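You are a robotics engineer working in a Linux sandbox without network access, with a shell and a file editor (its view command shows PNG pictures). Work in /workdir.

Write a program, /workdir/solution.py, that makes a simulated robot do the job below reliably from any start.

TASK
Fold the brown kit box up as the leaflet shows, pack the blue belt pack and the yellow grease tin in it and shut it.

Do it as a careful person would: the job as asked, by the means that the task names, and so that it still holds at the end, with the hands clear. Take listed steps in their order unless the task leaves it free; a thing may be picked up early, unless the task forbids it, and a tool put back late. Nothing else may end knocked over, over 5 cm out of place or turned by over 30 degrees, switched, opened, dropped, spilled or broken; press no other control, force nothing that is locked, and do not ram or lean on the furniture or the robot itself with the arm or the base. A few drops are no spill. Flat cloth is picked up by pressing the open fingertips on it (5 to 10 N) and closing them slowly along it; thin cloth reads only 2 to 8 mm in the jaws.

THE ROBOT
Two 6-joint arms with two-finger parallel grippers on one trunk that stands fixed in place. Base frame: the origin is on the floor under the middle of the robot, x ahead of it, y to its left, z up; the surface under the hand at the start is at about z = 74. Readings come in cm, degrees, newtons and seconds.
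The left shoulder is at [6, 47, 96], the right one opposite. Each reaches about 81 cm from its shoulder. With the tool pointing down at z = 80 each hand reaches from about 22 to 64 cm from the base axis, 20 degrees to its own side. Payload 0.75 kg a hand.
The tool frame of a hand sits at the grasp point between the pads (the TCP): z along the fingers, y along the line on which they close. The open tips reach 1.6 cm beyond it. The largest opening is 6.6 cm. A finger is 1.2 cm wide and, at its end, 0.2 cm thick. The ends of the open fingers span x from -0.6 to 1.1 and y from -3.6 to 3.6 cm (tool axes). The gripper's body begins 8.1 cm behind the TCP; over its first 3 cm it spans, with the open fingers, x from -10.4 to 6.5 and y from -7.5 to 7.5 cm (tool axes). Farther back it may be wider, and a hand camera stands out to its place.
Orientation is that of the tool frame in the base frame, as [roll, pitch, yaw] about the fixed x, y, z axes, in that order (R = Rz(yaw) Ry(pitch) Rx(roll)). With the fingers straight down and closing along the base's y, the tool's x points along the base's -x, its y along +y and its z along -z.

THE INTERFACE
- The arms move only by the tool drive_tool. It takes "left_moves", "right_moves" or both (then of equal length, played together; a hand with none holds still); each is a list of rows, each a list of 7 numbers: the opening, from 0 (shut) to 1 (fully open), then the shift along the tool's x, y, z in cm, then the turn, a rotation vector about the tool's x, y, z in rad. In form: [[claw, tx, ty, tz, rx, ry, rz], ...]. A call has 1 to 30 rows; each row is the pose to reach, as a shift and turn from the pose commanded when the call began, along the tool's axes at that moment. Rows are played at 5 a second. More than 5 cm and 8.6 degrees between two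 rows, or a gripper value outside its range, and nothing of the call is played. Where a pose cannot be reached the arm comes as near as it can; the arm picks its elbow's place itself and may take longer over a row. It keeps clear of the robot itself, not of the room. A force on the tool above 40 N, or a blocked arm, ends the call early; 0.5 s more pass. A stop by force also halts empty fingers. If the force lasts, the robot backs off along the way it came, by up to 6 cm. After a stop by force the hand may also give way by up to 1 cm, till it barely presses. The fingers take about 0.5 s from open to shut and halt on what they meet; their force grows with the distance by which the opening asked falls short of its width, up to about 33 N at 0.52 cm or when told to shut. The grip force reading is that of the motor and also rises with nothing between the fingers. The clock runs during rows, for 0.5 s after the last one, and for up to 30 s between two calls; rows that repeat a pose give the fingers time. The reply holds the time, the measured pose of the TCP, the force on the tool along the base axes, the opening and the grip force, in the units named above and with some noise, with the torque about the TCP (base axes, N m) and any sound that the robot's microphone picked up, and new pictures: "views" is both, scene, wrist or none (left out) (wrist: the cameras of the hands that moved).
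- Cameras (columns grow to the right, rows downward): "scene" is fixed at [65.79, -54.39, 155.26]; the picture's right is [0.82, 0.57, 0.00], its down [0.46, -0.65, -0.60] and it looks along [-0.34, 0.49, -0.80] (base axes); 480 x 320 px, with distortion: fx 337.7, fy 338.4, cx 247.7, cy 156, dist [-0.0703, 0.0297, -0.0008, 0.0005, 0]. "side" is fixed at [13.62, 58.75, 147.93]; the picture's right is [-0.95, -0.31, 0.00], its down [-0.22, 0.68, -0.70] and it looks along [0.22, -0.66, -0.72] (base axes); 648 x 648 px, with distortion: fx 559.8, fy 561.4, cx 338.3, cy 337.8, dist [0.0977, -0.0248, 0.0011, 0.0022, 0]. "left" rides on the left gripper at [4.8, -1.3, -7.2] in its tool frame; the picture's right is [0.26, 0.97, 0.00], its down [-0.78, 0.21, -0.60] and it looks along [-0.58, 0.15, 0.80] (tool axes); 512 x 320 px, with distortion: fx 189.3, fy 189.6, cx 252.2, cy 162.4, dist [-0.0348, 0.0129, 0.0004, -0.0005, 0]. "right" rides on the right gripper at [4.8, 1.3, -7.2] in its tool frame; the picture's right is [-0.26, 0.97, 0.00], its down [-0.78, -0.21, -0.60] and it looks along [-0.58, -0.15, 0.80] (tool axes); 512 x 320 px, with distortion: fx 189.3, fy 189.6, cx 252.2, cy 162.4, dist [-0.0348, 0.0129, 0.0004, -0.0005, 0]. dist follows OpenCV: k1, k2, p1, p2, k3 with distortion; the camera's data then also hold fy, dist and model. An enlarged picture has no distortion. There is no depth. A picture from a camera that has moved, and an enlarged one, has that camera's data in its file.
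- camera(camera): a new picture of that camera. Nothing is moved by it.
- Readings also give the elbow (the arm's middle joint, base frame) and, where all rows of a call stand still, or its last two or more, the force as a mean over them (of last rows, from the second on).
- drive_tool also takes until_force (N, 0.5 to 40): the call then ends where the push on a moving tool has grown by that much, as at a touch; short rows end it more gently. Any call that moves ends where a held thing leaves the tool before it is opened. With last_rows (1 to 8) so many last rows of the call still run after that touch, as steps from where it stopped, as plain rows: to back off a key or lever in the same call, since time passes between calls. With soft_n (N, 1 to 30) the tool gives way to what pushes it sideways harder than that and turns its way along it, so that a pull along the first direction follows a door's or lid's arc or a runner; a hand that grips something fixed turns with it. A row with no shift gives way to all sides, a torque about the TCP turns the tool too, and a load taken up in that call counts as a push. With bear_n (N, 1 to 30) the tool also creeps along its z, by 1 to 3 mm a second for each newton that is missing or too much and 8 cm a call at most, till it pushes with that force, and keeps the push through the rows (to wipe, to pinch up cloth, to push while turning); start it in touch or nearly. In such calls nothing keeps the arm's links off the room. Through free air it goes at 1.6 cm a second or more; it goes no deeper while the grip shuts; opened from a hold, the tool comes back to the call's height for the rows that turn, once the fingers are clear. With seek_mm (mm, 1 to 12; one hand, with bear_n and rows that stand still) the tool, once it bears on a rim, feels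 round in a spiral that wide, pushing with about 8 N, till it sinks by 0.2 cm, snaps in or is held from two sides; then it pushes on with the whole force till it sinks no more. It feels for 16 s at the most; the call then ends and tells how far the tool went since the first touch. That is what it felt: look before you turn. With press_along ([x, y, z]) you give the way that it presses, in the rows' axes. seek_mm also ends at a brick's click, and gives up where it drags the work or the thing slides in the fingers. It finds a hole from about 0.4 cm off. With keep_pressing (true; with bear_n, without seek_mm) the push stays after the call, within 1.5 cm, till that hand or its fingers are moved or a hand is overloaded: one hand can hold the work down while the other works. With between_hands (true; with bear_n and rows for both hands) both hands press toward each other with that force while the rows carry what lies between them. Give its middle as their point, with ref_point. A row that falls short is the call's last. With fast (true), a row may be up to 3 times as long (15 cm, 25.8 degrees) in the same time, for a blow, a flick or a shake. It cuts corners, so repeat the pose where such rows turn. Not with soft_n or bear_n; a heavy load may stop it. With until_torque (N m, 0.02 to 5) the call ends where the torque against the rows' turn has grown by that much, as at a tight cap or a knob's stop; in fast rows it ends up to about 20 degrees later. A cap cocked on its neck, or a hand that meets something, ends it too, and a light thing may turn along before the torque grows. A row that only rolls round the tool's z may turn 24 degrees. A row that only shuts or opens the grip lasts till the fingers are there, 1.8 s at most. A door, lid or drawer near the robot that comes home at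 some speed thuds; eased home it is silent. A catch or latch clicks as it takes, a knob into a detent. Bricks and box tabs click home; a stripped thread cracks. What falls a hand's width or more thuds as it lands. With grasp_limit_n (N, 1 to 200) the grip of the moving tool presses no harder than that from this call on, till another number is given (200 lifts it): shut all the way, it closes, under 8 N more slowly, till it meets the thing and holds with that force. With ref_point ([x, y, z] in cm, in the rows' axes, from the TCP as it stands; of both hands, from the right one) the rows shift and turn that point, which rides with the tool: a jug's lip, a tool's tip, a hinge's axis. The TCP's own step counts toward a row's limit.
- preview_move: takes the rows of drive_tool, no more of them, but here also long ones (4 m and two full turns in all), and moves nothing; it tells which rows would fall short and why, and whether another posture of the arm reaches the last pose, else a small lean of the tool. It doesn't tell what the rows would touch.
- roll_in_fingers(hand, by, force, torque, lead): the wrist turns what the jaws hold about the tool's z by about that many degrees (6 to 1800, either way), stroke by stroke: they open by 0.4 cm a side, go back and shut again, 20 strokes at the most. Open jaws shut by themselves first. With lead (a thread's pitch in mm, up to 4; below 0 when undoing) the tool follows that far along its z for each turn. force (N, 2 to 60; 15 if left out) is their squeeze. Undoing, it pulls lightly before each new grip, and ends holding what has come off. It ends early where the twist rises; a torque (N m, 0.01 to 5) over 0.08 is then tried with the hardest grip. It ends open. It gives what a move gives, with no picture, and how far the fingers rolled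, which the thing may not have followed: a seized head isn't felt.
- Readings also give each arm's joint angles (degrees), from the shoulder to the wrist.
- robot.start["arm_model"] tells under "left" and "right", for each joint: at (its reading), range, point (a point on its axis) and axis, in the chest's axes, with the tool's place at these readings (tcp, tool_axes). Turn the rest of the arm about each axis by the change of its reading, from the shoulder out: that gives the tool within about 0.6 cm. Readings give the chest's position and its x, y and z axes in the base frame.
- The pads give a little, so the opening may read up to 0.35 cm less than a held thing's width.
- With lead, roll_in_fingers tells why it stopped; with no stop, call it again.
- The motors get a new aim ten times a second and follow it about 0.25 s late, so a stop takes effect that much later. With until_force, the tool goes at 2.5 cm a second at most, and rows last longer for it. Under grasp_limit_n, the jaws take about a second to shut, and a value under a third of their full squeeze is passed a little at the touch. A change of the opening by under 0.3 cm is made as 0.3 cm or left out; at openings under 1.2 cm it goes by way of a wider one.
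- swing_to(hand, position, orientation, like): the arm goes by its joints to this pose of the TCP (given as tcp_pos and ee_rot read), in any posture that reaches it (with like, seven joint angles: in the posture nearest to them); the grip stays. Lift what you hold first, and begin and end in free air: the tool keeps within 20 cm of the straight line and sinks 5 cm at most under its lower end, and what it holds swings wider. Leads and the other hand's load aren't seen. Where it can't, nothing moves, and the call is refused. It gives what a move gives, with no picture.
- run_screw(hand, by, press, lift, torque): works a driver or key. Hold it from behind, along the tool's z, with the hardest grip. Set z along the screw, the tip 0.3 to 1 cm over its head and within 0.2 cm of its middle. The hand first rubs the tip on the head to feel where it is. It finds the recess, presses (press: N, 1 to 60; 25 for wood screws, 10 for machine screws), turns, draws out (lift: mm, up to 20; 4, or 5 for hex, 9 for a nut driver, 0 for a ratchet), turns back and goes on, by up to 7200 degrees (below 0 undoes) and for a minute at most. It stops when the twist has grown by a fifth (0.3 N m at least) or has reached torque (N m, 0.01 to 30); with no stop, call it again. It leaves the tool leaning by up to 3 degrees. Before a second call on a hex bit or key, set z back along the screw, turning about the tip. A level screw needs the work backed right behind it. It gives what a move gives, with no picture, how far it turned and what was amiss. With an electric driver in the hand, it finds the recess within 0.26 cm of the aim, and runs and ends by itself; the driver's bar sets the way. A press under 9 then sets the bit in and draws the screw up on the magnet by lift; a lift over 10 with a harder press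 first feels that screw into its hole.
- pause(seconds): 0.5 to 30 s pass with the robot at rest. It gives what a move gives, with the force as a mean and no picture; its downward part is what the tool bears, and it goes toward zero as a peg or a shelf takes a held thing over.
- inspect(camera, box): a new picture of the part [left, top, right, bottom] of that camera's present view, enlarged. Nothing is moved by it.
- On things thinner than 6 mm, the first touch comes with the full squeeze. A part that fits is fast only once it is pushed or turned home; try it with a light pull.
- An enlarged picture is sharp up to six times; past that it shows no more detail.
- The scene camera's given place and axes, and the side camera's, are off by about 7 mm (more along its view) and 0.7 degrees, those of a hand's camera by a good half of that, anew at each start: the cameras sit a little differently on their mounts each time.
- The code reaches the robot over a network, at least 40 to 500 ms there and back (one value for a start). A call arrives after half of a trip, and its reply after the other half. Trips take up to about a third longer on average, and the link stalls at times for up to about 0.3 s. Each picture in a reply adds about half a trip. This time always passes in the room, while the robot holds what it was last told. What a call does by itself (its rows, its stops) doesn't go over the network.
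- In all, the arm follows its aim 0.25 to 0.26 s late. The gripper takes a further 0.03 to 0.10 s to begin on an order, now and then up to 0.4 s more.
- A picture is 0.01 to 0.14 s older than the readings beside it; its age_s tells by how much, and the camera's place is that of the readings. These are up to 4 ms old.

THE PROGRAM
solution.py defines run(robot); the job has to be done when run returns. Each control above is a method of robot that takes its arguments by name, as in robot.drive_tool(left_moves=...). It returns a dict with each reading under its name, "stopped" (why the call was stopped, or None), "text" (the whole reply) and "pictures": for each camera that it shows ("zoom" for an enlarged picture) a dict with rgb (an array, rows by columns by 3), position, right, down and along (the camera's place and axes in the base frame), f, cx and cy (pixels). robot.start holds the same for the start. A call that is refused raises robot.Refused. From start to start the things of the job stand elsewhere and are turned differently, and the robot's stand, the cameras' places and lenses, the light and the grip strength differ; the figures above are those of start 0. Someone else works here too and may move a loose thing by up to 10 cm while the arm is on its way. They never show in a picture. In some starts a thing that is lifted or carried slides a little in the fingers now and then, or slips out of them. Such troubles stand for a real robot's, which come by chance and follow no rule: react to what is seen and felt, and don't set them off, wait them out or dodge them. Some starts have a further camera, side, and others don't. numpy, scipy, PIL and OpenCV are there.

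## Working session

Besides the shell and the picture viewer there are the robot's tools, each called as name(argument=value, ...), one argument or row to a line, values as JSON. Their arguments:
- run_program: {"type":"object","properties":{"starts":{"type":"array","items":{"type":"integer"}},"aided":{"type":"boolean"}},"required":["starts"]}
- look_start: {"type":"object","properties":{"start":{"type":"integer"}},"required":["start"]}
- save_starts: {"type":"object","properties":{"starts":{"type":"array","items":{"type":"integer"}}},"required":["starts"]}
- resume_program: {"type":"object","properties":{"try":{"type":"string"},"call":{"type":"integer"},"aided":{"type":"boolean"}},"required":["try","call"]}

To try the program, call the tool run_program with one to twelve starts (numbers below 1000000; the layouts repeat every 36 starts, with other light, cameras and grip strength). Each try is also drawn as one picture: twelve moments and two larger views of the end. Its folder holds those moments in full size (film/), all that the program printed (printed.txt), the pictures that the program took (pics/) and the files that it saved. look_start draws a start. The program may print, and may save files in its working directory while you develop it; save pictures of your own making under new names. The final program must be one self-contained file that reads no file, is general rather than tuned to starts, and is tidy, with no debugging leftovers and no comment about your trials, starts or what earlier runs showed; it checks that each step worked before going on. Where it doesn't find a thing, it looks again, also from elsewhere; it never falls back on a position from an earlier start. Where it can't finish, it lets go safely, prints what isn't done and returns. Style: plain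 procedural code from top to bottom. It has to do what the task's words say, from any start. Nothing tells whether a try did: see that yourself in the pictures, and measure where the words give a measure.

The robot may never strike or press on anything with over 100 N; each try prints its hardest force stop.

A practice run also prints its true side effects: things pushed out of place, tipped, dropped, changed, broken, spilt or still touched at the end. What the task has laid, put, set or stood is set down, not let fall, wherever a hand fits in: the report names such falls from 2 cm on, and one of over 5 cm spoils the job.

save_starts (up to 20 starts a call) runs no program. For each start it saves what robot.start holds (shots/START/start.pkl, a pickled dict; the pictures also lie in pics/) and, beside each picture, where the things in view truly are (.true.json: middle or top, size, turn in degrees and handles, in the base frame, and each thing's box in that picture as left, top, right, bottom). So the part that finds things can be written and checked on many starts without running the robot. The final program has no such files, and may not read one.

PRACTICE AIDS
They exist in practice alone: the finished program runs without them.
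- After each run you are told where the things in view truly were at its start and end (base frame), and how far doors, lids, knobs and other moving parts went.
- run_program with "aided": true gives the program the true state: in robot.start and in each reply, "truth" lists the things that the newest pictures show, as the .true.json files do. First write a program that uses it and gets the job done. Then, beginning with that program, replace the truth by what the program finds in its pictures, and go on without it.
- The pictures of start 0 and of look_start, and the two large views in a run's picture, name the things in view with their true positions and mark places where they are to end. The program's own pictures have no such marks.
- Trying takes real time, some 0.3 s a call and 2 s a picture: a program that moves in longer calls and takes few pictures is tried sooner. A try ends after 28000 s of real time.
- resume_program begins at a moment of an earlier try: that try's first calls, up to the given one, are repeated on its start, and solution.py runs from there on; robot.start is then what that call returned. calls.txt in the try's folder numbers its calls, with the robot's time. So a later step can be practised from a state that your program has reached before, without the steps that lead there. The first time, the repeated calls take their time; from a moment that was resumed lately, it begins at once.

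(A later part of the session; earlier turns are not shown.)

View /workdir/v/a.png

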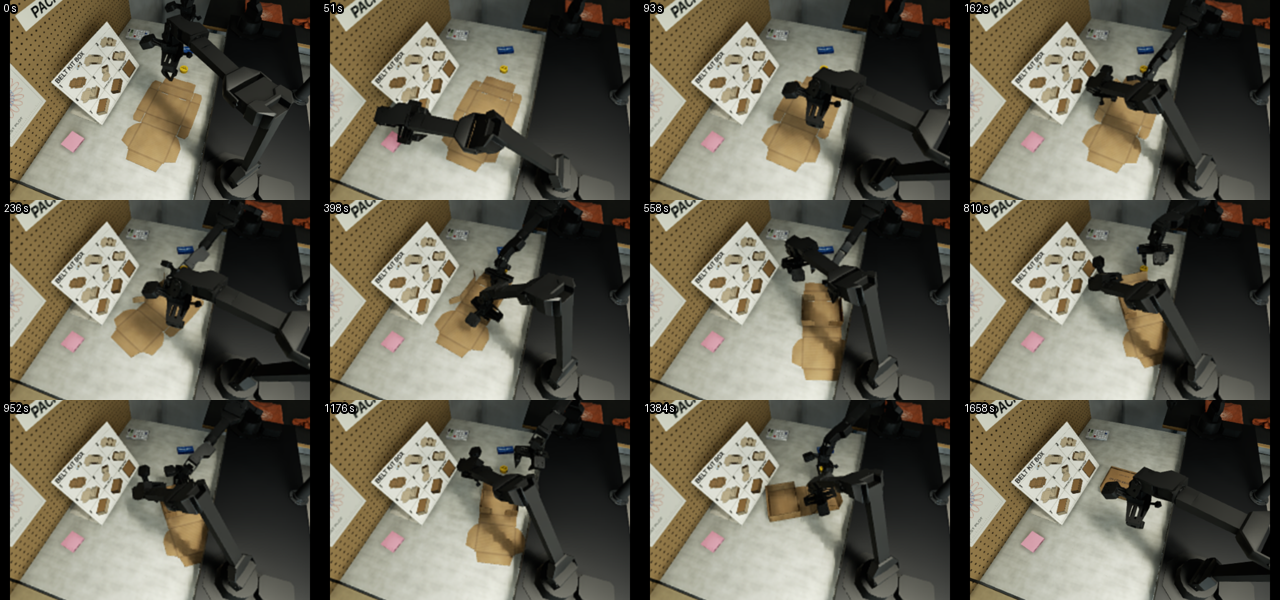

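run_program(
  starts=[72012,36020,36021,36023,36024,36025,36026,36029,36030,36031,72010,72000],
)

```text
start 72012: the program ran to its end; ended at 1097 s after 419 calls; force stops 0; side effects: none; picture: runs/127_start72012/film.png
truly, at the start (base frame, cm): brown kit box middle [33.9, 6.6, 74.1], turned -30.0 degrees; blue belt pack middle [44.7, -22.5, 75.0], turned -167.0 degrees; brown kit box inside top [34.0, 6.8, 74.3], turned -30.0 degrees; yellow grease tin middle [23.1, -31.5, 75.0], turned 97.0 degrees; brown kit box back wall middle [39.1, 15.6, 74.1], turned to -0.0 degrees (shut 90.0, open 0.0); brown kit box left side middle [23.7, 12.5, 74.1], turned to -0.0 degrees (shut 90.0, open 0.0); brown kit box left back ear middle [28.8, 21.4, 74.1], turned to 0.0 degrees (shut 90.0, open 0.0); brown kit box right side middle [44.1, 0.8, 74.1], turned to 0.0 degrees (shut 90.0, open 0.0); brown kit box right front ear middle [39.0, -8.1, 74.1], turned to -0.0 degrees (shut 90.0, open 0.0); brown kit box front wall middle [28.8, -2.3, 74.1], turned to -0.0 degrees (shut 90.0, open 0.0); brown kit box right back ear middle [49.2, 9.7, 74.1], turned to 0.0 degrees (shut 90.0, open 0.0); brown kit box lid middle [43.9, 24.1, 74.1], turned to 0.0 degrees (shut 90.0, open 0.0); brown kit box wall top middle [27.3, -4.9, 74.1], turned to -0.0 degrees (shut 90.0, open 0.0); brown kit box left front ear middle [18.6, 3.6, 74.1], turned to -0.0 degrees (shut 90.0, open 0.0); brown kit box left lid wing middle [34.8, 29.7, 74.1], turned to 0.0 degrees (shut 90.0, open 0.0); brown kit box inner wall middle [25.8, -7.4, 74.1], turned to -0.0 degrees (shut 90.0, open 0.0)
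truly, at the end (base frame, cm): brown kit box middle [40.2, 1.2, 74.1], turned -15.0 degrees; blue belt pack middle [36.4, 2.3, 75.3], turned -104.0 degrees; brown kit box inside top [40.3, 1.3, 74.3], turned -15.0 degrees; yellow grease tin middle [43.0, 1.1, 75.3], turned -102.0 degrees; brown kit box left back ear middle [36.1, 9.8, 76.8], turned to 89.6 degrees (shut 90.0, open 0.0); brown kit box wall top middle [38.3, -6.0, 79.5], turned to 88.0 degrees (shut 90.0, open 0.0); brown kit box back wall middle [42.2, 8.7, 76.8], turned to 87.8 degrees (shut 90.0, open 0.0); brown kit box front wall middle [38.2, -6.3, 76.8], turned to 89.5 degrees (shut 90.0, open 0.0); brown kit box inner wall middle [38.4, -5.6, 76.9], turned to 91.2 degrees (shut 90.0, open 0.0); brown kit box right front ear middle [44.3, -7.5, 76.8], turned to 89.6 degrees (shut 90.0, open 0.0); brown kit box left front ear middle [32.3, -4.3, 76.8], turned to 89.6 degrees (shut 90.0, open 0.0); brown kit box lid flap middle [38.5, -5.2, 76.9], turned to 86.1 degrees (shut 90.0, open 0.0); brown kit box left lid wing middle [31.9, 3.8, 77.2], turned to 89.0 degrees (shut 90.0, open 0.0); brown kit box left side middle [31.3, 3.5, 76.8], turned to 89.6 degrees (shut 90.0, open 0.0); brown kit box lid middle [40.4, 1.8, 79.3], turned to 93.7 degrees (shut 90.0, open 0.0); brown kit box right back ear middle [48.1, 6.6, 76.8], turned to 90.2 degrees (shut 90.0, open 0.0)
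truly, parts that move: brown kit box back wall turns from 90 (shut) to 0 (open) degrees: -0 at the start, -1.1 to 90.5 on the way, 87.8 at the end; brown kit box left side turns from 90 (shut) to 0 (open) degrees: -0 at the start, -0 to 161.6 on the way, 89.6 at the end; brown kit box left back ear turns from 90 (shut) to 0 (open) degrees: 0 at the start, -78.9 to 172 on the way, 89.6 at the end; brown kit box right side turns from 90 (shut) to 0 (open) degrees: 0 at the start, 0 to 160.6 on the way, 89.6 at the end; brown kit box right front ear turns from 90 (shut) to 0 (open) degrees: -0 at the start, -76.6 to 172 on the way, 89.6 at the end; brown kit box front wall turns from 90 (shut) to 0 (open) degrees: -0 at the start, -0.1 to 90.5 on the way, 89.5 at the end; brown kit box right back ear turns from 90 (shut) to 0 (open) degrees: 0 at the start, -76.6 to 172 on the way, 90.2 at the end; brown kit box lid turns from 90 (shut) to 0 (open) degrees: 0 at the start, -0.2 to 93.7 on the way, 93.7 at the end
The box is folded, packed and shut.

start 36020: the program ran to its end; ended at 1176 s after 412 calls; force stops 0; side effects: none; picture: runs/127_start36020/film.png
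truly, at the start (base frame, cm): brown kit box middle [40.8, 4.3, 74.1], turned -29.0 degrees; blue belt pack middle [38.6, -22.1, 75.0], turned -156.0 degrees; brown kit box inside top [40.9, 4.5, 74.3], turned -29.0 degrees; yellow grease tin middle [50.8, -35.7, 75.0], turned 73.0 degrees; brown kit box left side middle [30.5, 10.1, 74.1], turned to -0.0 degrees (shut 90.0, open 0.0); brown kit box left back ear middle [35.5, 19.0, 74.1], turned to 0.0 degrees (shut 90.0, open 0.0); brown kit box left front ear middle [25.5, 1.1, 74.1], turned to -0.0 degrees (shut 90.0, open 0.0); brown kit box back wall middle [45.8, 13.3, 74.1], turned to -0.0 degrees (shut 90.0, open 0.0); brown kit box front wall middle [35.8, -4.7, 74.1], turned to -0.0 degrees (shut 90.0, open 0.0); brown kit box wall top middle [34.3, -7.3, 74.1], turned to -0.0 degrees (shut 90.0, open 0.0); brown kit box inner wall middle [32.9, -9.9, 74.1], turned to -0.0 degrees (shut 90.0, open 0.0); brown kit box left lid wing middle [41.4, 27.4, 74.1], turned to 0.0 degrees (shut 90.0, open 0.0); brown kit box right side middle [51.1, -1.4, 74.1], turned to -0.0 degrees (shut 90.0, open 0.0); brown kit box lid middle [50.6, 21.9, 74.1], turned to 0.0 degrees (shut 90.0, open 0.0); brown kit box right back ear middle [56.1, 7.5, 74.1], turned to 0.0 degrees (shut 90.0, open 0.0); brown kit box right front ear middle [46.1, -10.4, 74.1], turned to -0.0 degrees (shut 90.0, open 0.0)
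truly, at the end (base frame, cm): brown kit box middle [46.9, 9.4, 74.1], turned -3.0 degrees; blue belt pack middle [43.3, 10.2, 75.3], turned 87.0 degrees; brown kit box inside top [46.9, 9.6, 74.3], turned -3.0 degrees; yellow grease tin middle [50.2, 10.3, 75.3], turned 101.0 degrees; brown kit box left back ear middle [41.0, 17.0, 76.8], turned to 89.5 degrees (shut 90.0, open 0.0); brown kit box back wall middle [47.2, 17.2, 76.8], turned to 87.7 degrees (shut 90.0, open 0.0); brown kit box left lid wing middle [38.2, 10.2, 77.2], turned to 90.0 degrees (shut 90.0, open 0.0); brown kit box left side middle [37.8, 9.8, 76.8], turned to 90.3 degrees (shut 90.0, open 0.0); brown kit box lid middle [46.9, 10.1, 79.2], turned to 94.2 degrees (shut 90.0, open 0.0); brown kit box right back ear middle [53.5, 16.5, 76.8], turned to 89.5 degrees (shut 90.0, open 0.0); brown kit box left front ear middle [40.4, 2.4, 76.8], turned to 89.6 degrees (shut 90.0, open 0.0); brown kit box wall top middle [46.6, 2.1, 79.4], turned to 93.0 degrees (shut 90.0, open 0.0); brown kit box right lid wing middle [55.6, 9.5, 77.2], turned to 89.1 degrees (shut 90.0, open 0.0); brown kit box lid flap middle [46.6, 2.9, 76.8], turned to 85.6 degrees (shut 90.0, open 0.0); brown kit box inner wall middle [46.6, 2.4, 76.8], turned to 86.3 degrees (shut 90.0, open 0.0); brown kit box right side middle [56.0, 9.0, 76.8], turned to 89.7 degrees (shut 90.0, open 0.0)
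truly, parts that move: brown kit box left side turns from 90 (shut) to 0 (open) degrees: -0 at the start, -0 to 161.9 on the way, 90.3 at the end; brown kit box left back ear turns from 90 (shut) to 0 (open) degrees: 0 at the start, -78.9 to 172 on the way, 89.5 at the end; brown kit box left front ear turns from 90 (shut) to 0 (open) degrees: -0 at the start, -78.9 to 172 on the way, 89.6 at the end; brown kit box back wall turns from 90 (shut) to 0 (open) degrees: -0 at the start, -0.7 to 90.5 on the way, 87.7 at the end; brown kit box front wall turns from 90 (shut) to 0 (open) degrees: -0 at the start, -0.1 to 90.6 on the way, 89.5 at the end; brown kit box wall top turns from 90 (shut) to 0 (open) degrees: -0 at the start, -0.1 to 93.9 on the way, 93 at the end; brown kit box inner wall turns from 90 (shut) to 0 (open) degrees: -0 at the start, -0 to 127.5 on the way, 86.3 at the end; brown kit box left lid wing turns from 90 (shut) to 0 (open) degrees: 0 at the start, 0 to 172 on the way, 90 at the end
The box is folded, packed and shut.

start 36021: the program ran to its end; ended at 1115 s after 426 calls; force stops 0; side effects: none; picture: runs/127_start36021/film.png
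truly, at the start (base frame, cm): brown kit box middle [44.0, -1.0, 74.1], turned 17.0 degrees; blue belt pack middle [26.8, -40.3, 75.0], turned 162.0 degrees; brown kit box inside top [43.9, -0.8, 74.3], turned 17.0 degrees; yellow grease tin middle [37.9, -25.3, 75.0], turned 99.0 degrees; brown kit box left side middle [32.7, -4.5, 74.1], turned to 0.0 degrees (shut 90.0, open 0.0); brown kit box left back ear middle [29.7, 5.3, 74.1], turned to 0.0 degrees (shut 90.0, open 0.0); brown kit box back wall middle [40.9, 8.9, 74.1], turned to -0.0 degrees (shut 90.0, open 0.0); brown kit box left front ear middle [35.8, -14.3, 74.1], turned to -0.0 degrees (shut 90.0, open 0.0); brown kit box front wall middle [47.1, -10.8, 74.1], turned to -0.0 degrees (shut 90.0, open 0.0); brown kit box left lid wing middle [27.7, 15.3, 74.1], turned to 0.0 degrees (shut 90.0, open 0.0); brown kit box wall top middle [48.0, -13.7, 74.1], turned to -0.0 degrees (shut 90.0, open 0.0); brown kit box lid middle [38.0, 18.2, 74.1], turned to 0.0 degrees (shut 90.0, open 0.0); brown kit box inner wall middle [48.8, -16.5, 74.1], turned to -0.0 degrees (shut 90.0, open 0.0); brown kit box right side middle [55.3, 2.5, 74.1], turned to 0.0 degrees (shut 90.0, open 0.0); brown kit box right back ear middle [52.2, 12.3, 74.1], turned to 0.0 degrees (shut 90.0, open 0.0); brown kit box right front ear middle [58.3, -7.3, 74.1], turned to -0.0 degrees (shut 90.0, open 0.0)
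truly, at the end (base frame, cm): brown kit box middle [42.6, 3.9, 74.1], turned -6.0 degrees; blue belt pack middle [39.0, 4.9, 75.3], turned -96.0 degrees; brown kit box inside top [42.6, 4.1, 74.3], turned -6.0 degrees; yellow grease tin middle [46.0, 4.4, 75.3], turned -110.0 degrees; brown kit box left back ear middle [37.2, 11.9, 76.8], turned to 89.5 degrees (shut 90.0, open 0.0); brown kit box back wall middle [43.4, 11.6, 76.8], turned to 87.7 degrees (shut 90.0, open 0.0); brown kit box left lid wing middle [33.9, 5.3, 77.3], turned to 88.1 degrees (shut 90.0, open 0.0); brown kit box left side middle [33.5, 4.9, 76.8], turned to 90.2 degrees (shut 90.0, open 0.0); brown kit box wall top middle [41.7, -3.4, 79.4], turned to 91.6 degrees (shut 90.0, open 0.0); brown kit box right back ear middle [49.6, 10.5, 76.8], turned to 89.5 degrees (shut 90.0, open 0.0); brown kit box lid middle [42.6, 4.6, 79.3], turned to 93.3 degrees (shut 90.0, open 0.0); brown kit box left front ear middle [35.6, -2.7, 76.8], turned to 89.6 degrees (shut 90.0, open 0.0); brown kit box front wall middle [41.7, -3.7, 76.8], turned to 89.5 degrees (shut 90.0, open 0.0); brown kit box inner wall middle [41.8, -3.0, 76.8], turned to 87.7 degrees (shut 90.0, open 0.0); brown kit box lid flap middle [41.8, -2.6, 77.0], turned to 86.4 degrees (shut 90.0, open 0.0); brown kit box right front ear middle [47.9, -4.1, 76.8], turned to 89.6 degrees (shut 90.0, open 0.0)
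truly, parts that move: brown kit box left side turns from 90 (shut) to 0 (open) degrees: 0 at the start, 0 to 160.8 on the way, 90.2 at the end; brown kit box left back ear turns from 90 (shut) to 0 (open) degrees: 0 at the start, -77.1 to 172 on the way, 89.5 at the end; brown kit box back wall turns from 90 (shut) to 0 (open) degrees: -0 at the start, -1.3 to 90.5 on the way, 87.7 at the end; brown kit box left front ear turns from 90 (shut) to 0 (open) degrees: -0 at the start, -77.1 to 172 on the way, 89.6 at the end; brown kit box front wall turns from 90 (shut) to 0 (open) degrees: -0 at the start, -0.1 to 90.6 on the way, 89.5 at the end; brown kit box left lid wing turns from 90 (shut) to 0 (open) degrees: 0 at the start, 0 to 169.9 on the way, 88.1 at the end; brown kit box wall top turns from 90 (shut) to 0 (open) degrees: -0 at the start, -0 to 93.6 on the way, 91.6 at the end; brown kit box lid turns from 90 (shut) to 0 (open) degrees: 0 at the start, -0.3 to 93.3 on the way, 93.3 at the end
The box is folded, packed and shut.

start 36023: the program ran to its end; ended at 1058 s after 399 calls; force stops 0; side effects: none; picture: runs/127_start36023/film.png
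truly, at the start (base frame, cm): brown kit box middle [36.5, 3.2, 74.1], turned 11.0 degrees; blue belt pack middle [40.3, -35.9, 75.0], turned 58.0 degrees; brown kit box inside top [36.5, 3.4, 74.3], turned 11.0 degrees; yellow grease tin middle [55.9, -21.4, 75.0], turned -32.0 degrees; brown kit box back wall middle [34.6, 13.4, 74.1], turned to -0.0 degrees (shut 90.0, open 0.0); brown kit box left side middle [24.9, 1.0, 74.1], turned to 0.0 degrees (shut 90.0, open 0.0); brown kit box front wall middle [38.4, -7.0, 74.1], turned to -0.0 degrees (shut 90.0, open 0.0); brown kit box right side middle [48.1, 5.4, 74.1], turned to 0.0 degrees (shut 90.0, open 0.0); brown kit box left back ear middle [23.0, 11.1, 74.1], turned to 0.0 degrees (shut 90.0, open 0.0); brown kit box wall top middle [38.9, -9.9, 74.1], turned to -0.0 degrees (shut 90.0, open 0.0); brown kit box left front ear middle [26.8, -9.0, 74.1], turned to -0.0 degrees (shut 90.0, open 0.0); brown kit box right back ear middle [46.2, 15.4, 74.1], turned to 0.0 degrees (shut 90.0, open 0.0); brown kit box inner wall middle [39.5, -12.8, 74.1], turned to -0.0 degrees (shut 90.0, open 0.0); brown kit box right front ear middle [50.0, -4.7, 74.1], turned to -0.0 degrees (shut 90.0, open 0.0); brown kit box lid middle [32.8, 23.0, 74.1], turned to 0.0 degrees (shut 90.0, open 0.0); brown kit box left lid wing middle [22.2, 21.4, 74.1], turned to 0.0 degrees (shut 90.0, open 0.0)
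truly, at the end (base frame, cm): brown kit box middle [34.6, -0.7, 74.1], turned -27.0 degrees; blue belt pack middle [31.3, 1.1, 75.3], turned 63.0 degrees; brown kit box inside top [34.7, -0.5, 74.3], turned -27.0 degrees; yellow grease tin middle [37.8, -1.9, 75.3], turned -23.0 degrees; brown kit box wall top middle [31.3, -7.2, 79.4], turned to 94.3 degrees (shut 90.0, open 0.0); brown kit box left back ear middle [32.4, 8.7, 76.8], turned to 89.5 degrees (shut 90.0, open 0.0); brown kit box front wall middle [31.2, -7.5, 76.8], turned to 89.5 degrees (shut 90.0, open 0.0); brown kit box inner wall middle [31.5, -6.9, 76.8], turned to 85.0 degrees (shut 90.0, open 0.0); brown kit box lid flap middle [31.7, -6.5, 77.1], turned to 86.7 degrees (shut 90.0, open 0.0); brown kit box back wall middle [38.1, 6.3, 76.8], turned to 87.6 degrees (shut 90.0, open 0.0); brown kit box left front ear middle [25.8, -4.4, 76.8], turned to 89.6 degrees (shut 90.0, open 0.0); brown kit box left lid wing middle [27.0, 3.6, 77.3], turned to 89.5 degrees (shut 90.0, open 0.0); brown kit box left side middle [26.5, 3.5, 76.8], turned to 90.2 degrees (shut 90.0, open 0.0); brown kit box right side middle [42.8, -4.8, 76.8], turned to 89.8 degrees (shut 90.0, open 0.0); brown kit box right lid wing middle [42.6, -4.3, 77.3], turned to 88.6 degrees (shut 90.0, open 0.0); brown kit box lid middle [35.0, 0.0, 79.4], turned to 93.1 degrees (shut 90.0, open 0.0)
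truly, parts that move: brown kit box back wall turns from 90 (shut) to 0 (open) degrees: -0 at the start, -1.1 to 90.5 on the way, 87.6 at the end; brown kit box left side turns from 90 (shut) to 0 (open) degrees: 0 at the start, 0 to 161.7 on the way, 90.2 at the end; brown kit box front wall turns from 90 (shut) to 0 (open) degrees: -0 at the start, -0 to 90 on the way, 89.5 at the end; brown kit box right side turns from 90 (shut) to 0 (open) degrees: 0 at the start, 0 to 155.1 on the way, 89.8 at the end; brown kit box left back ear turns from 90 (shut) to 0 (open) degrees: 0 at the start, -78.9 to 172 on the way, 89.5 at the end; brown kit box wall top turns from 90 (shut) to 0 (open) degrees: -0 at the start, -0 to 97.1 on the way, 94.3 at the end; brown kit box left front ear turns from 90 (shut) to 0 (open) degrees: -0 at the start, -78.9 to 172 on the way, 89.6 at the end; brown kit box right back ear turns from 90 (shut) to 0 (open) degrees: 0 at the start, -56.1 to 172 on the way, 89.5 at the end
The box is folded, packed and shut.

start 36024: the program ran to its end; ended at 1135 s after 416 calls; force stops 0; side effects: none; picture: runs/127_start36024/film.png
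truly, at the start (base frame, cm): brown kit box middle [36.1, 1.1, 74.1], turned -33.0 degrees; blue belt pack middle [42.5, -27.4, 75.0], turned -16.0 degrees; brown kit box inside top [36.2, 1.3, 74.3], turned -33.0 degrees; yellow grease tin middle [26.3, -27.2, 75.0], turned -48.0 degrees; brown kit box back wall middle [41.7, 9.8, 74.1], turned to -0.0 degrees (shut 90.0, open 0.0); brown kit box left side middle [26.2, 7.6, 74.1], turned to -0.0 degrees (shut 90.0, open 0.0); brown kit box front wall middle [30.5, -7.5, 74.1], turned to -0.0 degrees (shut 90.0, open 0.0); brown kit box left back ear middle [31.8, 16.2, 74.1], turned to 0.0 degrees (shut 90.0, open 0.0); brown kit box right side middle [46.0, -5.3, 74.1], turned to -0.0 degrees (shut 90.0, open 0.0); brown kit box wall top middle [28.8, -10.0, 74.1], turned to -0.0 degrees (shut 90.0, open 0.0); brown kit box left front ear middle [20.6, -1.0, 74.1], turned to -0.0 degrees (shut 90.0, open 0.0); brown kit box right back ear middle [51.6, 3.3, 74.1], turned to 0.0 degrees (shut 90.0, open 0.0); brown kit box inner wall middle [27.2, -12.5, 74.1], turned to -0.0 degrees (shut 90.0, open 0.0); brown kit box right front ear middle [40.4, -13.9, 74.1], turned to -0.0 degrees (shut 90.0, open 0.0); brown kit box lid middle [47.0, 18.0, 74.1], turned to 0.0 degrees (shut 90.0, open 0.0); brown kit box left lid wing middle [38.2, 24.1, 74.1], turned to 0.0 degrees (shut 90.0, open 0.0)
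truly, at the end (base frame, cm): brown kit box middle [49.9, 5.6, 74.1], turned -4.0 degrees; blue belt pack middle [46.3, 7.0, 75.3], turned -94.0 degrees; brown kit box inside top [50.0, 5.8, 74.3], turned -4.0 degrees; yellow grease tin middle [53.5, 6.1, 75.3], turned 140.0 degrees; brown kit box left back ear middle [44.3, 13.4, 76.8], turned to 89.5 degrees (shut 90.0, open 0.0); brown kit box back wall middle [50.5, 13.4, 76.8], turned to 87.7 degrees (shut 90.0, open 0.0); brown kit box left lid wing middle [41.2, 6.8, 77.1], turned to 88.1 degrees (shut 90.0, open 0.0); brown kit box left side middle [40.8, 6.3, 76.8], turned to 89.9 degrees (shut 90.0, open 0.0); brown kit box lid middle [50.0, 6.3, 79.2], turned to 94.5 degrees (shut 90.0, open 0.0); brown kit box right back ear middle [56.7, 12.5, 76.8], turned to 89.5 degrees (shut 90.0, open 0.0); brown kit box left front ear middle [43.2, -1.2, 76.8], turned to 89.6 degrees (shut 90.0, open 0.0); brown kit box wall top middle [49.4, -1.7, 79.4], turned to 94.5 degrees (shut 90.0, open 0.0)
truly, parts that move: brown kit box back wall turns from 90 (shut) to 0 (open) degrees: -0 at the start, -1 to 90.5 on the way, 87.7 at the end; brown kit box left side turns from 90 (shut) to 0 (open) degrees: -0 at the start, -0 to 161.5 on the way, 89.9 at the end; brown kit box front wall turns from 90 (shut) to 0 (open) degrees: -0 at the start, -0.1 to 90.5 on the way, 89.5 at the end; brown kit box left back ear turns from 90 (shut) to 0 (open) degrees: 0 at the start, -78.9 to 172 on the way, 89.5 at the end; brown kit box right side turns from 90 (shut) to 0 (open) degrees: -0 at the start, -0 to 160.1 on the way, 90.1 at the end; brown kit box wall top turns from 90 (shut) to 0 (open) degrees: -0 at the start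, -0 to 97.7 on the way, 94.5 at the end; brown kit box left front ear turns from 90 (shut) to 0 (open) degrees: -0 at the start, -78.9 to 172 on the way, 89.6 at the end; brown kit box right back ear turns from 90 (shut) to 0 (open) degrees: 0 at the start, -74.5 to 172 on the way, 89.5 at the end
The box is folded, packed and shut.

start 36025: the program ran to its end; ended at 1033 s after 393 calls; force stops 0; side effects: none; picture: runs/127_start36025/film.png
truly, at the start (base frame, cm): brown kit box middle [39.1, 0.1, 74.1], turned 5.0 degrees; blue belt pack middle [40.2, -23.3, 75.0], turned -13.0 degrees; brown kit box inside top [39.1, 0.2, 74.3], turned 5.0 degrees; yellow grease tin middle [42.7, -32.7, 75.0], turned 32.0 degrees; brown kit box left side middle [27.4, -1.0, 74.1], turned to 0.0 degrees (shut 90.0, open 0.0); brown kit box back wall middle [38.2, 10.3, 74.1], turned to -0.0 degrees (shut 90.0, open 0.0); brown kit box left back ear middle [26.4, 9.2, 74.1], turned to 0.0 degrees (shut 90.0, open 0.0); brown kit box front wall middle [40.1, -10.2, 74.1], turned to -0.0 degrees (shut 90.0, open 0.0); brown kit box left front ear middle [28.3, -11.2, 74.1], turned to -0.0 degrees (shut 90.0, open 0.0); brown kit box right side middle [50.9, 1.2, 74.1], turned to 0.0 degrees (shut 90.0, open 0.0); brown kit box wall top middle [40.3, -13.2, 74.1], turned to -0.0 degrees (shut 90.0, open 0.0); brown kit box right back ear middle [49.9, 11.4, 74.1], turned to 0.0 degrees (shut 90.0, open 0.0); brown kit box lid middle [37.3, 20.1, 74.1], turned to 0.0 degrees (shut 90.0, open 0.0); brown kit box inner wall middle [40.6, -16.1, 74.1], turned to -0.0 degrees (shut 90.0, open 0.0); brown kit box left lid wing middle [26.5, 19.4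, 74.1], turned to 0.0 degrees (shut 90.0, open 0.0); brown kit box right front ear middle [51.8, -9.1, 74.1], turned to -0.0 degrees (shut 90.0, open 0.0)
truly, at the end (base frame, cm): brown kit box middle [33.0, -6.4, 74.1], turned -27.0 degrees; blue belt pack middle [29.9, -5.0, 75.3], turned 64.0 degrees; brown kit box inside top [33.1, -6.3, 74.3], turned -27.0 degrees; yellow grease tin middle [36.2, -7.7, 75.3], turned 7.0 degrees; brown kit box wall top middle [29.7, -13.0, 79.5], turned to 89.0 degrees (shut 90.0, open 0.0); brown kit box right front ear middle [35.3, -15.8, 76.8], turned to 89.6 degrees (shut 90.0, open 0.0); brown kit box front wall middle [29.5, -13.3, 76.8], turned to 89.5 degrees (shut 90.0, open 0.0); brown kit box inner wall middle [29.9, -12.7, 76.9], turned to 90.2 degrees (shut 90.0, open 0.0); brown kit box lid flap middle [30.1, -12.3, 77.0], turned to 86.6 degrees (shut 90.0, open 0.0); brown kit box left front ear middle [24.1, -10.2, 76.8], turned to 89.6 degrees (shut 90.0, open 0.0); brown kit box right side middle [41.2, -10.6, 76.8], turned to 89.5 degrees (shut 90.0, open 0.0); brown kit box right lid wing middle [41.0, -10.0, 77.3], turned to 88.3 degrees (shut 90.0, open 0.0); brown kit box lid middle [33.3, -5.8, 79.3], turned to 93.2 degrees (shut 90.0, open 0.0); brown kit box left back ear middle [30.8, 2.9, 76.8], turned to 89.5 degrees (shut 90.0, open 0.0); brown kit box left lid wing middle [25.5, -2.1, 77.3], turned to 91.0 degrees (shut 90.0, open 0.0); brown kit box left side middle [24.8, -2.3, 76.8], turned to 89.8 degrees (shut 90.0, open 0.0)
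truly, parts that move: brown kit box left side turns from 90 (shut) to 0 (open) degrees: 0 at the start, 0 to 161.5 on the way, 89.8 at the end; brown kit box back wall turns from 90 (shut) to 0 (open) degrees: -0 at the start, -1.2 to 90.5 on the way, 87.7 at the end; brown kit box left back ear turns from 90 (shut) to 0 (open) degrees: 0 at the start, -78.9 to 172 on the way, 89.5 at the end; brown kit box front wall turns from 90 (shut) to 0 (open) degrees: -0 at the start, -0.2 to 90.5 on the way, 89.5 at the end; brown kit box left front ear turns from 90 (shut) to 0 (open) degrees: -0 at the start, -78.9 to 172 on the way, 89.6 at the end; brown kit box right side turns from 90 (shut) to 0 (open) degrees: 0 at the start, 0 to 160.7 on the way, 89.5 at the end; brown kit box wall top turns from 90 (shut) to 0 (open) degrees: -0 at the start, -0 to 90 on the way, 89 at the end; brown kit box right back ear turns from 90 (shut) to 0 (open) degrees: 0 at the start, -76.8 to 172 on the way, 89.5 at the end
The box is folded, packed and shut.

start 36026: the program ran to its end; ended at 1093 s after 412 calls; force stops 0; side effects: none; picture: runs/127_start36026/film.png
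truly, at the start (base frame, cm): brown kit box middle [43.1, 9.0, 74.1], turned -33.0 degrees; blue belt pack middle [61.0, -28.3, 75.0], turned -174.0 degrees; brown kit box inside top [43.2, 9.1, 74.3], turned -33.0 degrees; yellow grease tin middle [58.7, -8.8, 75.0], turned 162.0 degrees; brown kit box left side middle [33.2, 15.4, 74.1], turned to -0.0 degrees (shut 90.0, open 0.0); brown kit box left front ear middle [27.7, 6.8, 74.1], turned to -0.0 degrees (shut 90.0, open 0.0); brown kit box right front ear middle [47.5, -6.0, 74.1], turned to -0.0 degrees (shut 90.0, open 0.0); brown kit box left back ear middle [38.8, 24.0, 74.1], turned to 0.0 degrees (shut 90.0, open 0.0); brown kit box front wall middle [37.5, 0.3, 74.1], turned to -0.0 degrees (shut 90.0, open 0.0); brown kit box wall top middle [35.9, -2.2, 74.1], turned to -0.0 degrees (shut 90.0, open 0.0); brown kit box inner wall middle [34.3, -4.7, 74.1], turned to -0.0 degrees (shut 90.0, open 0.0); brown kit box back wall middle [48.8, 17.6, 74.1], turned to -0.0 degrees (shut 90.0, open 0.0); brown kit box right side middle [53.1, 2.6, 74.1], turned to -0.0 degrees (shut 90.0, open 0.0); brown kit box left lid wing middle [45.3, 32.0, 74.1], turned to 0.0 degrees (shut 90.0, open 0.0); brown kit box lid middle [54.1, 25.9, 74.1], turned to 0.0 degrees (shut 90.0, open 0.0); brown kit box right back ear middle [58.6, 11.2, 74.1], turned to 0.0 degrees (shut 90.0, open 0.0)
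truly, at the end (base frame, cm): brown kit box middle [33.3, -0.3, 74.1], turned -20.0 degrees; blue belt pack middle [36.4, -2.0, 75.3], turned -110.0 degrees; brown kit box inside top [33.4, -0.1, 74.3], turned -20.0 degrees; yellow grease tin middle [29.9, 1.3, 75.3], turned 128.0 degrees; brown kit box wall top middle [30.8, -7.2, 79.4], turned to 91.2 degrees (shut 90.0, open 0.0); brown kit box left back ear middle [30.1, 8.8, 76.8], turned to 90.0 degrees (shut 90.0, open 0.0); brown kit box right front ear middle [36.6, -9.3, 76.8], turned to 89.6 degrees (shut 90.0, open 0.0); brown kit box front wall middle [30.7, -7.5, 76.8], turned to 89.5 degrees (shut 90.0, open 0.0); brown kit box inner wall middle [30.9, -6.8, 76.8], turned to 88.0 degrees (shut 90.0, open 0.0); brown kit box lid flap middle [31.1, -6.4, 76.6], turned to 85.8 degrees (shut 90.0, open 0.0); brown kit box back wall middle [36.0, 7.0, 76.8], turned to 88.5 degrees (shut 90.0, open 0.0); brown kit box left front ear middle [24.9, -5.0, 76.8], turned to 89.6 degrees (shut 90.0, open 0.0); brown kit box left lid wing middle [25.3, 3.2, 77.1], turned to 89.0 degrees (shut 90.0, open 0.0); brown kit box left side middle [24.8, 2.9, 76.8], turned to 89.7 degrees (shut 90.0, open 0.0); brown kit box right back ear middle [41.8, 4.4, 76.8], turned to 89.5 degrees (shut 90.0, open 0.0); brown kit box right side middle [41.9, -3.5, 76.8], turned to 89.6 degrees (shut 90.0, open 0.0)
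truly, parts that move: brown kit box left side turns from 90 (shut) to 0 (open) degrees: -0 at the start, -0 to 161.8 on the way, 89.7 at the end; brown kit box left front ear turns from 90 (shut) to 0 (open) degrees: -0 at the start, -78.9 to 172 on the way, 89.6 at the end; brown kit box right front ear turns from 90 (shut) to 0 (open) degrees: -0 at the start, -44.9 to 172 on the way, 89.6 at the end; brown kit box left back ear turns from 90 (shut) to 0 (open) degrees: 0 at the start, -78.9 to 172 on the way, 90 at the end; brown kit box front wall turns from 90 (shut) to 0 (open) degrees: -0 at the start, -0.1 to 90.5 on the way, 89.5 at the end; brown kit box wall top turns from 90 (shut) to 0 (open) degrees: -0 at the start, -0 to 95 on the way, 91.2 at the end; brown kit box inner wall turns from 90 (shut) to 0 (open) degrees: -0 at the start, -0 to 126.6 on the way, 88 at the end; brown kit box back wall turns from 90 (shut) to 0 (open) degrees: -0 at the start, -1.4 to 90.5 on the way, 88.5 at the end
The box is folded, packed and shut.

start 36029: the program ran to its end; ended at 1630 s after 548 calls; force stops 1, the hardest at 40 N; side effects: none; picture: runs/127_start36029/film.png
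truly, at the start (base frame, cm): brown kit box middle [35.3, 11.1, 74.1], turned 45.0 degrees; blue belt pack middle [34.9, -20.7, 75.0], turned -135.0 degrees; brown kit box inside top [35.2, 11.2, 74.3], turned 45.0 degrees; yellow grease tin middle [29.0, -33.2, 75.0], turned 97.0 degrees; brown kit box back wall middle [28.1, 18.4, 74.1], turned to -0.0 degrees (shut 90.0, open 0.0); brown kit box left side middle [26.9, 2.8, 74.1], turned to 0.0 degrees (shut 90.0, open 0.0); brown kit box front wall middle [42.6, 3.7, 74.1], turned to -0.0 degrees (shut 90.0, open 0.0); brown kit box left back ear middle [19.7, 10.1, 74.1], turned to 0.0 degrees (shut 90.0, open 0.0); brown kit box right side middle [43.8, 19.3, 74.1], turned to -0.0 degrees (shut 90.0, open 0.0); brown kit box wall top middle [44.7, 1.6, 74.1], turned to -0.0 degrees (shut 90.0, open 0.0); brown kit box right back ear middle [36.6, 26.6, 74.1], turned to 0.0 degrees (shut 90.0, open 0.0); brown kit box left front ear middle [34.1, -4.5, 74.1], turned to -0.0 degrees (shut 90.0, open 0.0); brown kit box right front ear middle [50.9, 12.0, 74.1], turned to -0.0 degrees (shut 90.0, open 0.0); brown kit box lid middle [21.2, 25.4, 74.1], turned to -0.0 degrees (shut 90.0, open 0.0); brown kit box inner wall middle [46.7, -0.5, 74.1], turned to -0.0 degrees (shut 90.0, open 0.0); brown kit box left lid wing middle [13.3, 18.1, 74.1], turned to 0.0 degrees (shut 90.0, open 0.0)
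truly, at the end (base frame, cm): brown kit box middle [47.7, 2.5, 74.1], turned 2.0 degrees; blue belt pack middle [44.0, 4.1, 75.3], turned 91.0 degrees; brown kit box inside top [47.7, 2.7, 74.3], turned 2.0 degrees; yellow grease tin middle [51.1, 4.6, 75.3], turned 173.0 degrees; brown kit box left back ear middle [41.2, 9.7, 76.8], turned to 89.5 degrees (shut 90.0, open 0.0); brown kit box back wall middle [47.4, 10.3, 76.8], turned to 87.8 degrees (shut 90.0, open 0.0); brown kit box left front ear middle [41.7, -5.0, 76.8], turned to 89.6 degrees (shut 90.0, open 0.0); brown kit box wall top middle [47.9, -4.8, 79.4], turned to 91.0 degrees (shut 90.0, open 0.0); brown kit box left lid wing middle [39.0, 2.7, 77.1], turned to 92.1 degrees (shut 90.0, open 0.0); brown kit box left side middle [38.5, 2.2, 76.8], turned to 90.0 degrees (shut 90.0, open 0.0); brown kit box front wall middle [47.9, -5.1, 76.8], turned to 89.5 degrees (shut 90.0, open 0.0); brown kit box inner wall middle [47.9, -4.4, 76.8], turned to 88.2 degrees (shut 90.0, open 0.0); brown kit box right back ear middle [53.6, 10.1, 76.8], turned to 89.7 degrees (shut 90.0, open 0.0); brown kit box lid flap middle [47.9, -4.0, 76.7], turned to 85.2 degrees (shut 90.0, open 0.0); brown kit box lid middle [47.6, 3.2, 79.2], turned to 94.5 degrees (shut 90.0, open 0.0)
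truly, parts that move: brown kit box back wall turns from 90 (shut) to 0 (open) degrees: -0 at the start, -1.2 to 90.6 on the way, 87.8 at the end; brown kit box left side turns from 90 (shut) to 0 (open) degrees: 0 at the start, 0 to 161.4 on the way, 90 at the end; brown kit box front wall turns from 90 (shut) to 0 (open) degrees: -0 at the start, -5.2 to 90.6 on the way, 89.5 at the end; brown kit box left back ear turns from 90 (shut) to 0 (open) degrees: 0 at the start, -78.9 to 172 on the way, 89.5 at the end; brown kit box right side turns from 90 (shut) to 0 (open) degrees: -0 at the start, -0 to 161.7 on the way, 90 at the end; brown kit box wall top turns from 90 (shut) to 0 (open) degrees: -0 at the start, -0 to 95 on the way, 91 at the end; brown kit box right back ear turns from 90 (shut) to 0 (open) degrees: 0 at the start, -78.9 to 172 on the way, 89.7 at the end; brown kit box left front ear turns from 90 (shut) to 0 (open) degrees: -0 at the start, -78.9 to 172 on the way, 89.6 at the end
Trying again, since a hand was stopped in row 13 (right hand): the force on the tool passed its limit at 40 N (the readings are from after the stop); the commanded pose is now the measured one
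The box is folded, packed and shut.

start 36030: the program ran to its end; ended at 1130 s after 410 calls; force stops 0; side effects: none; picture: runs/127_start36030/film.png
truly, at the start (base frame, cm): brown kit box middle [43.8, 2.5, 74.1], turned -1.0 degrees; blue belt pack middle [48.7, -26.1, 75.0], turned -175.0 degrees; brown kit box inside top [43.8, 2.6, 74.3], turned -1.0 degrees; yellow grease tin middle [23.3, -26.2, 75.0], turned 32.0 degrees; brown kit box left side middle [31.9, 2.7, 74.1], turned to -0.0 degrees (shut 90.0, open 0.0); brown kit box left front ear middle [31.8, -7.6, 74.1], turned to -0.0 degrees (shut 90.0, open 0.0); brown kit box left back ear middle [32.1, 12.9, 74.1], turned to 0.0 degrees (shut 90.0, open 0.0); brown kit box inner wall middle [43.5, -13.8, 74.1], turned to -0.0 degrees (shut 90.0, open 0.0); brown kit box front wall middle [43.6, -7.9, 74.1], turned to -0.0 degrees (shut 90.0, open 0.0); brown kit box back wall middle [43.9, 12.8, 74.1], turned to -0.0 degrees (shut 90.0, open 0.0); brown kit box wall top middle [43.5, -10.8, 74.1], turned to -0.0 degrees (shut 90.0, open 0.0); brown kit box left lid wing middle [33.4, 23.1, 74.1], turned to 0.0 degrees (shut 90.0, open 0.0); brown kit box lid middle [44.1, 22.6, 74.1], turned to 0.0 degrees (shut 90.0, open 0.0); brown kit box right side middle [55.6, 2.3, 74.1], turned to -0.0 degrees (shut 90.0, open 0.0); brown kit box right front ear middle [55.4, -8.0, 74.1], turned to -0.0 degrees (shut 90.0, open 0.0); brown kit box right back ear middle [55.7, 12.5, 74.1], turned to 0.0 degrees (shut 90.0, open 0.0)
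truly, at the end (base frame, cm): brown kit box middle [33.1, -1.1, 74.1], turned -29.0 degrees; blue belt pack middle [29.8, 0.6, 75.3], turned -118.0 degrees; brown kit box inside top [33.2, -0.9, 74.3], turned -29.0 degrees; yellow grease tin middle [36.8, -2.7, 75.3], turned -44.0 degrees; brown kit box right front ear middle [35.0, -10.5, 76.8], turned to 89.6 degrees (shut 90.0, open 0.0); brown kit box wall top middle [29.6, -7.5, 79.4], turned to 91.6 degrees (shut 90.0, open 0.0); brown kit box left back ear middle [31.2, 8.4, 76.8], turned to 89.6 degrees (shut 90.0, open 0.0); brown kit box front wall middle [29.4, -7.8, 76.8], turned to 89.5 degrees (shut 90.0, open 0.0); brown kit box inner wall middle [29.8, -7.2, 76.8], turned to 87.6 degrees (shut 90.0, open 0.0); brown kit box lid flap middle [30.0, -6.8, 77.1], turned to 86.8 degrees (shut 90.0, open 0.0); brown kit box back wall middle [36.8, 5.8, 76.8], turned to 87.7 degrees (shut 90.0, open 0.0); brown kit box left lid wing middle [25.7, 3.4, 77.3], turned to 92.3 degrees (shut 90.0, open 0.0); brown kit box left front ear middle [24.1, -4.5, 76.8], turned to 89.6 degrees (shut 90.0, open 0.0); brown kit box left side middle [25.1, 3.4, 76.8], turned to 89.7 degrees (shut 90.0, open 0.0); brown kit box right side middle [41.1, -5.5, 76.8], turned to 89.6 degrees (shut 90.0, open 0.0); brown kit box right lid wing middle [41.0, -4.9, 77.3], turned to 88.3 degrees (shut 90.0, open 0.0)
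truly, parts that move: brown kit box left side turns from 90 (shut) to 0 (open) degrees: -0 at the start, -0 to 161.6 on the way, 89.7 at the end; brown kit box left front ear turns from 90 (shut) to 0 (open) degrees: -0 at the start, -78.8 to 172 on the way, 89.6 at the end; brown kit box left back ear turns from 90 (shut) to 0 (open) degrees: 0 at the start, -78.8 to 172 on the way, 89.6 at the end; brown kit box inner wall turns from 90 (shut) to 0 (open) degrees: -0 at the start, -0 to 126.9 on the way, 87.6 at the end; brown kit box front wall turns from 90 (shut) to 0 (open) degrees: -0 at the start, -0.1 to 90.7 on the way, 89.5 at the end; brown kit box back wall turns from 90 (shut) to 0 (open) degrees: -0 at the start, -1.1 to 90.5 on the way, 87.7 at the end; brown kit box wall top turns from 90 (shut) to 0 (open) degrees: -0 at the start, -0.1 to 93.4 on the way, 91.6 at the end; brown kit box left lid wing turns from 90 (shut) to 0 (open) degrees: 0 at the start, 0 to 172 on the way, 92.3 at the end
The box is folded, packed and shut.

start 36031: the program ran to its end; ended at 1346 s after 472 calls; force stops 0; side effects: none; picture: runs/127_start36031/film.png
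truly, at the start (base frame, cm): brown kit box middle [40.7, -1.3, 74.1], turned -21.0 degrees; blue belt pack middle [45.2, -30.8, 75.0], turned 81.0 degrees; brown kit box inside top [40.8, -1.2, 74.3], turned -21.0 degrees; yellow grease tin middle [55.7, -16.7, 75.0], turned 0.0 degrees; brown kit box left side middle [29.7, 3.0, 74.1], turned to 0.0 degrees (shut 90.0, open 0.0); brown kit box left back ear middle [33.5, 12.5, 74.1], turned to 0.0 degrees (shut 90.0, open 0.0); brown kit box back wall middle [44.5, 8.3, 74.1], turned to -0.0 degrees (shut 90.0, open 0.0); brown kit box left front ear middle [26.0, -6.6, 74.1], turned to -0.0 degrees (shut 90.0, open 0.0); brown kit box front wall middle [37.0, -11.0, 74.1], turned to -0.0 degrees (shut 90.0, open 0.0); brown kit box wall top middle [35.9, -13.7, 74.1], turned to -0.0 degrees (shut 90.0, open 0.0); brown kit box left lid wing middle [38.2, 21.6, 74.1], turned to 0.0 degrees (shut 90.0, open 0.0); brown kit box right side middle [51.8, -5.6, 74.1], turned to 0.0 degrees (shut 90.0, open 0.0); brown kit box lid middle [48.0, 17.4, 74.1], turned to 0.0 degrees (shut 90.0, open 0.0); brown kit box inner wall middle [34.9, -16.5, 74.1], turned to -0.0 degrees (shut 90.0, open 0.0); brown kit box right back ear middle [55.5, 4.0, 74.1], turned to 0.0 degrees (shut 90.0, open 0.0); brown kit box right front ear middle [48.0, -15.2, 74.1], turned to -0.0 degrees (shut 90.0, open 0.0)
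truly, at the end (base frame, cm): brown kit box middle [36.8, 2.1, 74.1], turned -23.0 degrees; blue belt pack middle [33.0, 3.4, 75.3], turned 68.0 degrees; brown kit box inside top [36.8, 2.3, 74.3], turned -23.0 degrees; yellow grease tin middle [39.8, 1.2, 75.3], turned -20.0 degrees; brown kit box left back ear middle [33.9, 11.3, 76.8], turned to 89.5 degrees (shut 90.0, open 0.0); brown kit box back wall middle [39.8, 9.3, 76.8], turned to 87.7 degrees (shut 90.0, open 0.0); brown kit box wall top middle [33.9, -4.7, 79.4], turned to 94.4 degrees (shut 90.0, open 0.0); brown kit box left lid wing middle [29.0, 5.8, 77.2], turned to 94.2 degrees (shut 90.0, open 0.0); brown kit box right front ear middle [39.6, -7.1, 76.8], turned to 89.6 degrees (shut 90.0, open 0.0); brown kit box left side middle [28.3, 5.7, 76.8], turned to 89.9 degrees (shut 90.0, open 0.0); brown kit box front wall middle [33.8, -5.0, 76.8], turned to 89.5 degrees (shut 90.0, open 0.0); brown kit box inner wall middle [34.1, -4.3, 76.8], turned to 84.8 degrees (shut 90.0, open 0.0); brown kit box lid flap middle [34.2, -3.9, 76.8], turned to 85.7 degrees (shut 90.0, open 0.0); brown kit box lid middle [37.0, 2.8, 79.2], turned to 94.1 degrees (shut 90.0, open 0.0); brown kit box right back ear middle [45.3, 6.5, 76.8], turned to 89.5 degrees (shut 90.0, open 0.0); brown kit box left front ear middle [28.2, -2.3, 76.8], turned to 89.6 degrees (shut 90.0, open 0.0)
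truly, parts that move: brown kit box left side turns from 90 (shut) to 0 (open) degrees: 0 at the start, 0 to 161.4 on the way, 89.9 at the end; brown kit box left back ear turns from 90 (shut) to 0 (open) degrees: 0 at the start, -78.8 to 172 on the way, 89.5 at the end; brown kit box back wall turns from 90 (shut) to 0 (open) degrees: -0 at the start, -0.6 to 90.5 on the way, 87.7 at the end; brown kit box left front ear turns from 90 (shut) to 0 (open) degrees: -0 at the start, -78.9 to 172 on the way, 89.6 at the end; brown kit box front wall turns from 90 (shut) to 0 (open) degrees: -0 at the start, -0 to 90.5 on the way, 89.5 at the end; brown kit box wall top turns from 90 (shut) to 0 (open) degrees: -0 at the start, -0 to 97.6 on the way, 94.4 at the end; brown kit box left lid wing turns from 90 (shut) to 0 (open) degrees: 0 at the start, 0 to 172 on the way, 94.2 at the end; brown kit box right side turns from 90 (shut) to 0 (open) degrees: 0 at the start, 0 to 160.1 on the way, 89.9 at the end
The box is folded, packed and shut.

start 72010: the program ran to its end; ended at 1306 s after 461 calls; force stops 1, the hardest at 40 N; side effects: none; picture: runs/127_start72010/film.png
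truly, at the start (base frame, cm): brown kit box middle [38.6, 17.4, 74.1], turned -6.0 degrees; blue belt pack middle [40.3, -25.4, 75.0], turned -156.0 degrees; brown kit box inside top [38.6, 17.5, 74.3], turned -6.0 degrees; yellow grease tin middle [37.3, -9.1, 75.0], turned 170.0 degrees; brown kit box back wall middle [39.6, 27.6, 74.1], turned to -0.0 degrees (shut 90.0, open 0.0); brown kit box left side middle [26.8, 18.5, 74.1], turned to -0.0 degrees (shut 90.0, open 0.0); brown kit box front wall middle [37.6, 7.1, 74.1], turned to -0.0 degrees (shut 90.0, open 0.0); brown kit box left back ear middle [27.8, 28.7, 74.1], turned to 0.0 degrees (shut 90.0, open 0.0); brown kit box right side middle [50.4, 16.2, 74.1], turned to -0.0 degrees (shut 90.0, open 0.0); brown kit box wall top middle [37.3, 4.1, 74.1], turned to -0.0 degrees (shut 90.0, open 0.0); brown kit box right back ear middle [51.3, 26.4, 74.1], turned to 0.0 degrees (shut 90.0, open 0.0); brown kit box left front ear middle [25.9, 8.3, 74.1], turned to -0.0 degrees (shut 90.0, open 0.0); brown kit box inner wall middle [37.0, 1.2, 74.1], turned to -0.0 degrees (shut 90.0, open 0.0); brown kit box lid middle [40.5, 37.4, 74.1], turned to 0.0 degrees (shut 90.0, open 0.0); brown kit box right front ear middle [49.4, 6.0, 74.1], turned to -0.0 degrees (shut 90.0, open 0.0); brown kit box left lid wing middle [29.9, 38.8, 74.1], turned to 0.0 degrees (shut 90.0, open 0.0)
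truly, at the end (base frame, cm): brown kit box middle [34.5, -7.7, 74.1], turned -23.0 degrees; blue belt pack middle [31.1, -5.8, 75.3], turned -113.0 degrees; brown kit box inside top [34.6, -7.6, 74.3], turned -23.0 degrees; brown kit box wall top middle [31.6, -14.5, 79.4], turned to 94.3 degrees (shut 90.0, open 0.0); brown kit box right front ear middle [37.3, -16.9, 76.8], turned to 89.6 degrees (shut 90.0, open 0.0); brown kit box front wall middle [31.5, -14.8, 76.8], turned to 89.5 degrees (shut 90.0, open 0.0); brown kit box inner wall middle [31.8, -14.1, 76.8], turned to 84.9 degrees (shut 90.0, open 0.0); brown kit box lid flap middle [31.9, -13.7, 76.6], turned to 85.0 degrees (shut 90.0, open 0.0); brown kit box left front ear middle [25.9, -12.0, 76.8], turned to 89.6 degrees (shut 90.0, open 0.0); brown kit box lid middle [34.8, -7.1, 79.1], turned to 94.7 degrees (shut 90.0, open 0.0); brown kit box right side middle [42.9, -11.3, 76.8], turned to 89.8 degrees (shut 90.0, open 0.0); brown kit box right lid wing middle [42.8, -10.8, 77.1], turned to 88.1 degrees (shut 90.0, open 0.0); brown kit box left lid wing middle [26.8, -3.9, 77.1], turned to 92.7 degrees (shut 90.0, open 0.0); brown kit box left side middle [26.1, -4.1, 76.8], turned to 89.8 degrees (shut 90.0, open 0.0); brown kit box left back ear middle [31.7, 1.5, 76.8], turned to 89.5 degrees (shut 90.0, open 0.0); brown kit box right back ear middle [43.1, -3.4, 76.8], turned to 89.5 degrees (shut 90.0, open 0.0)
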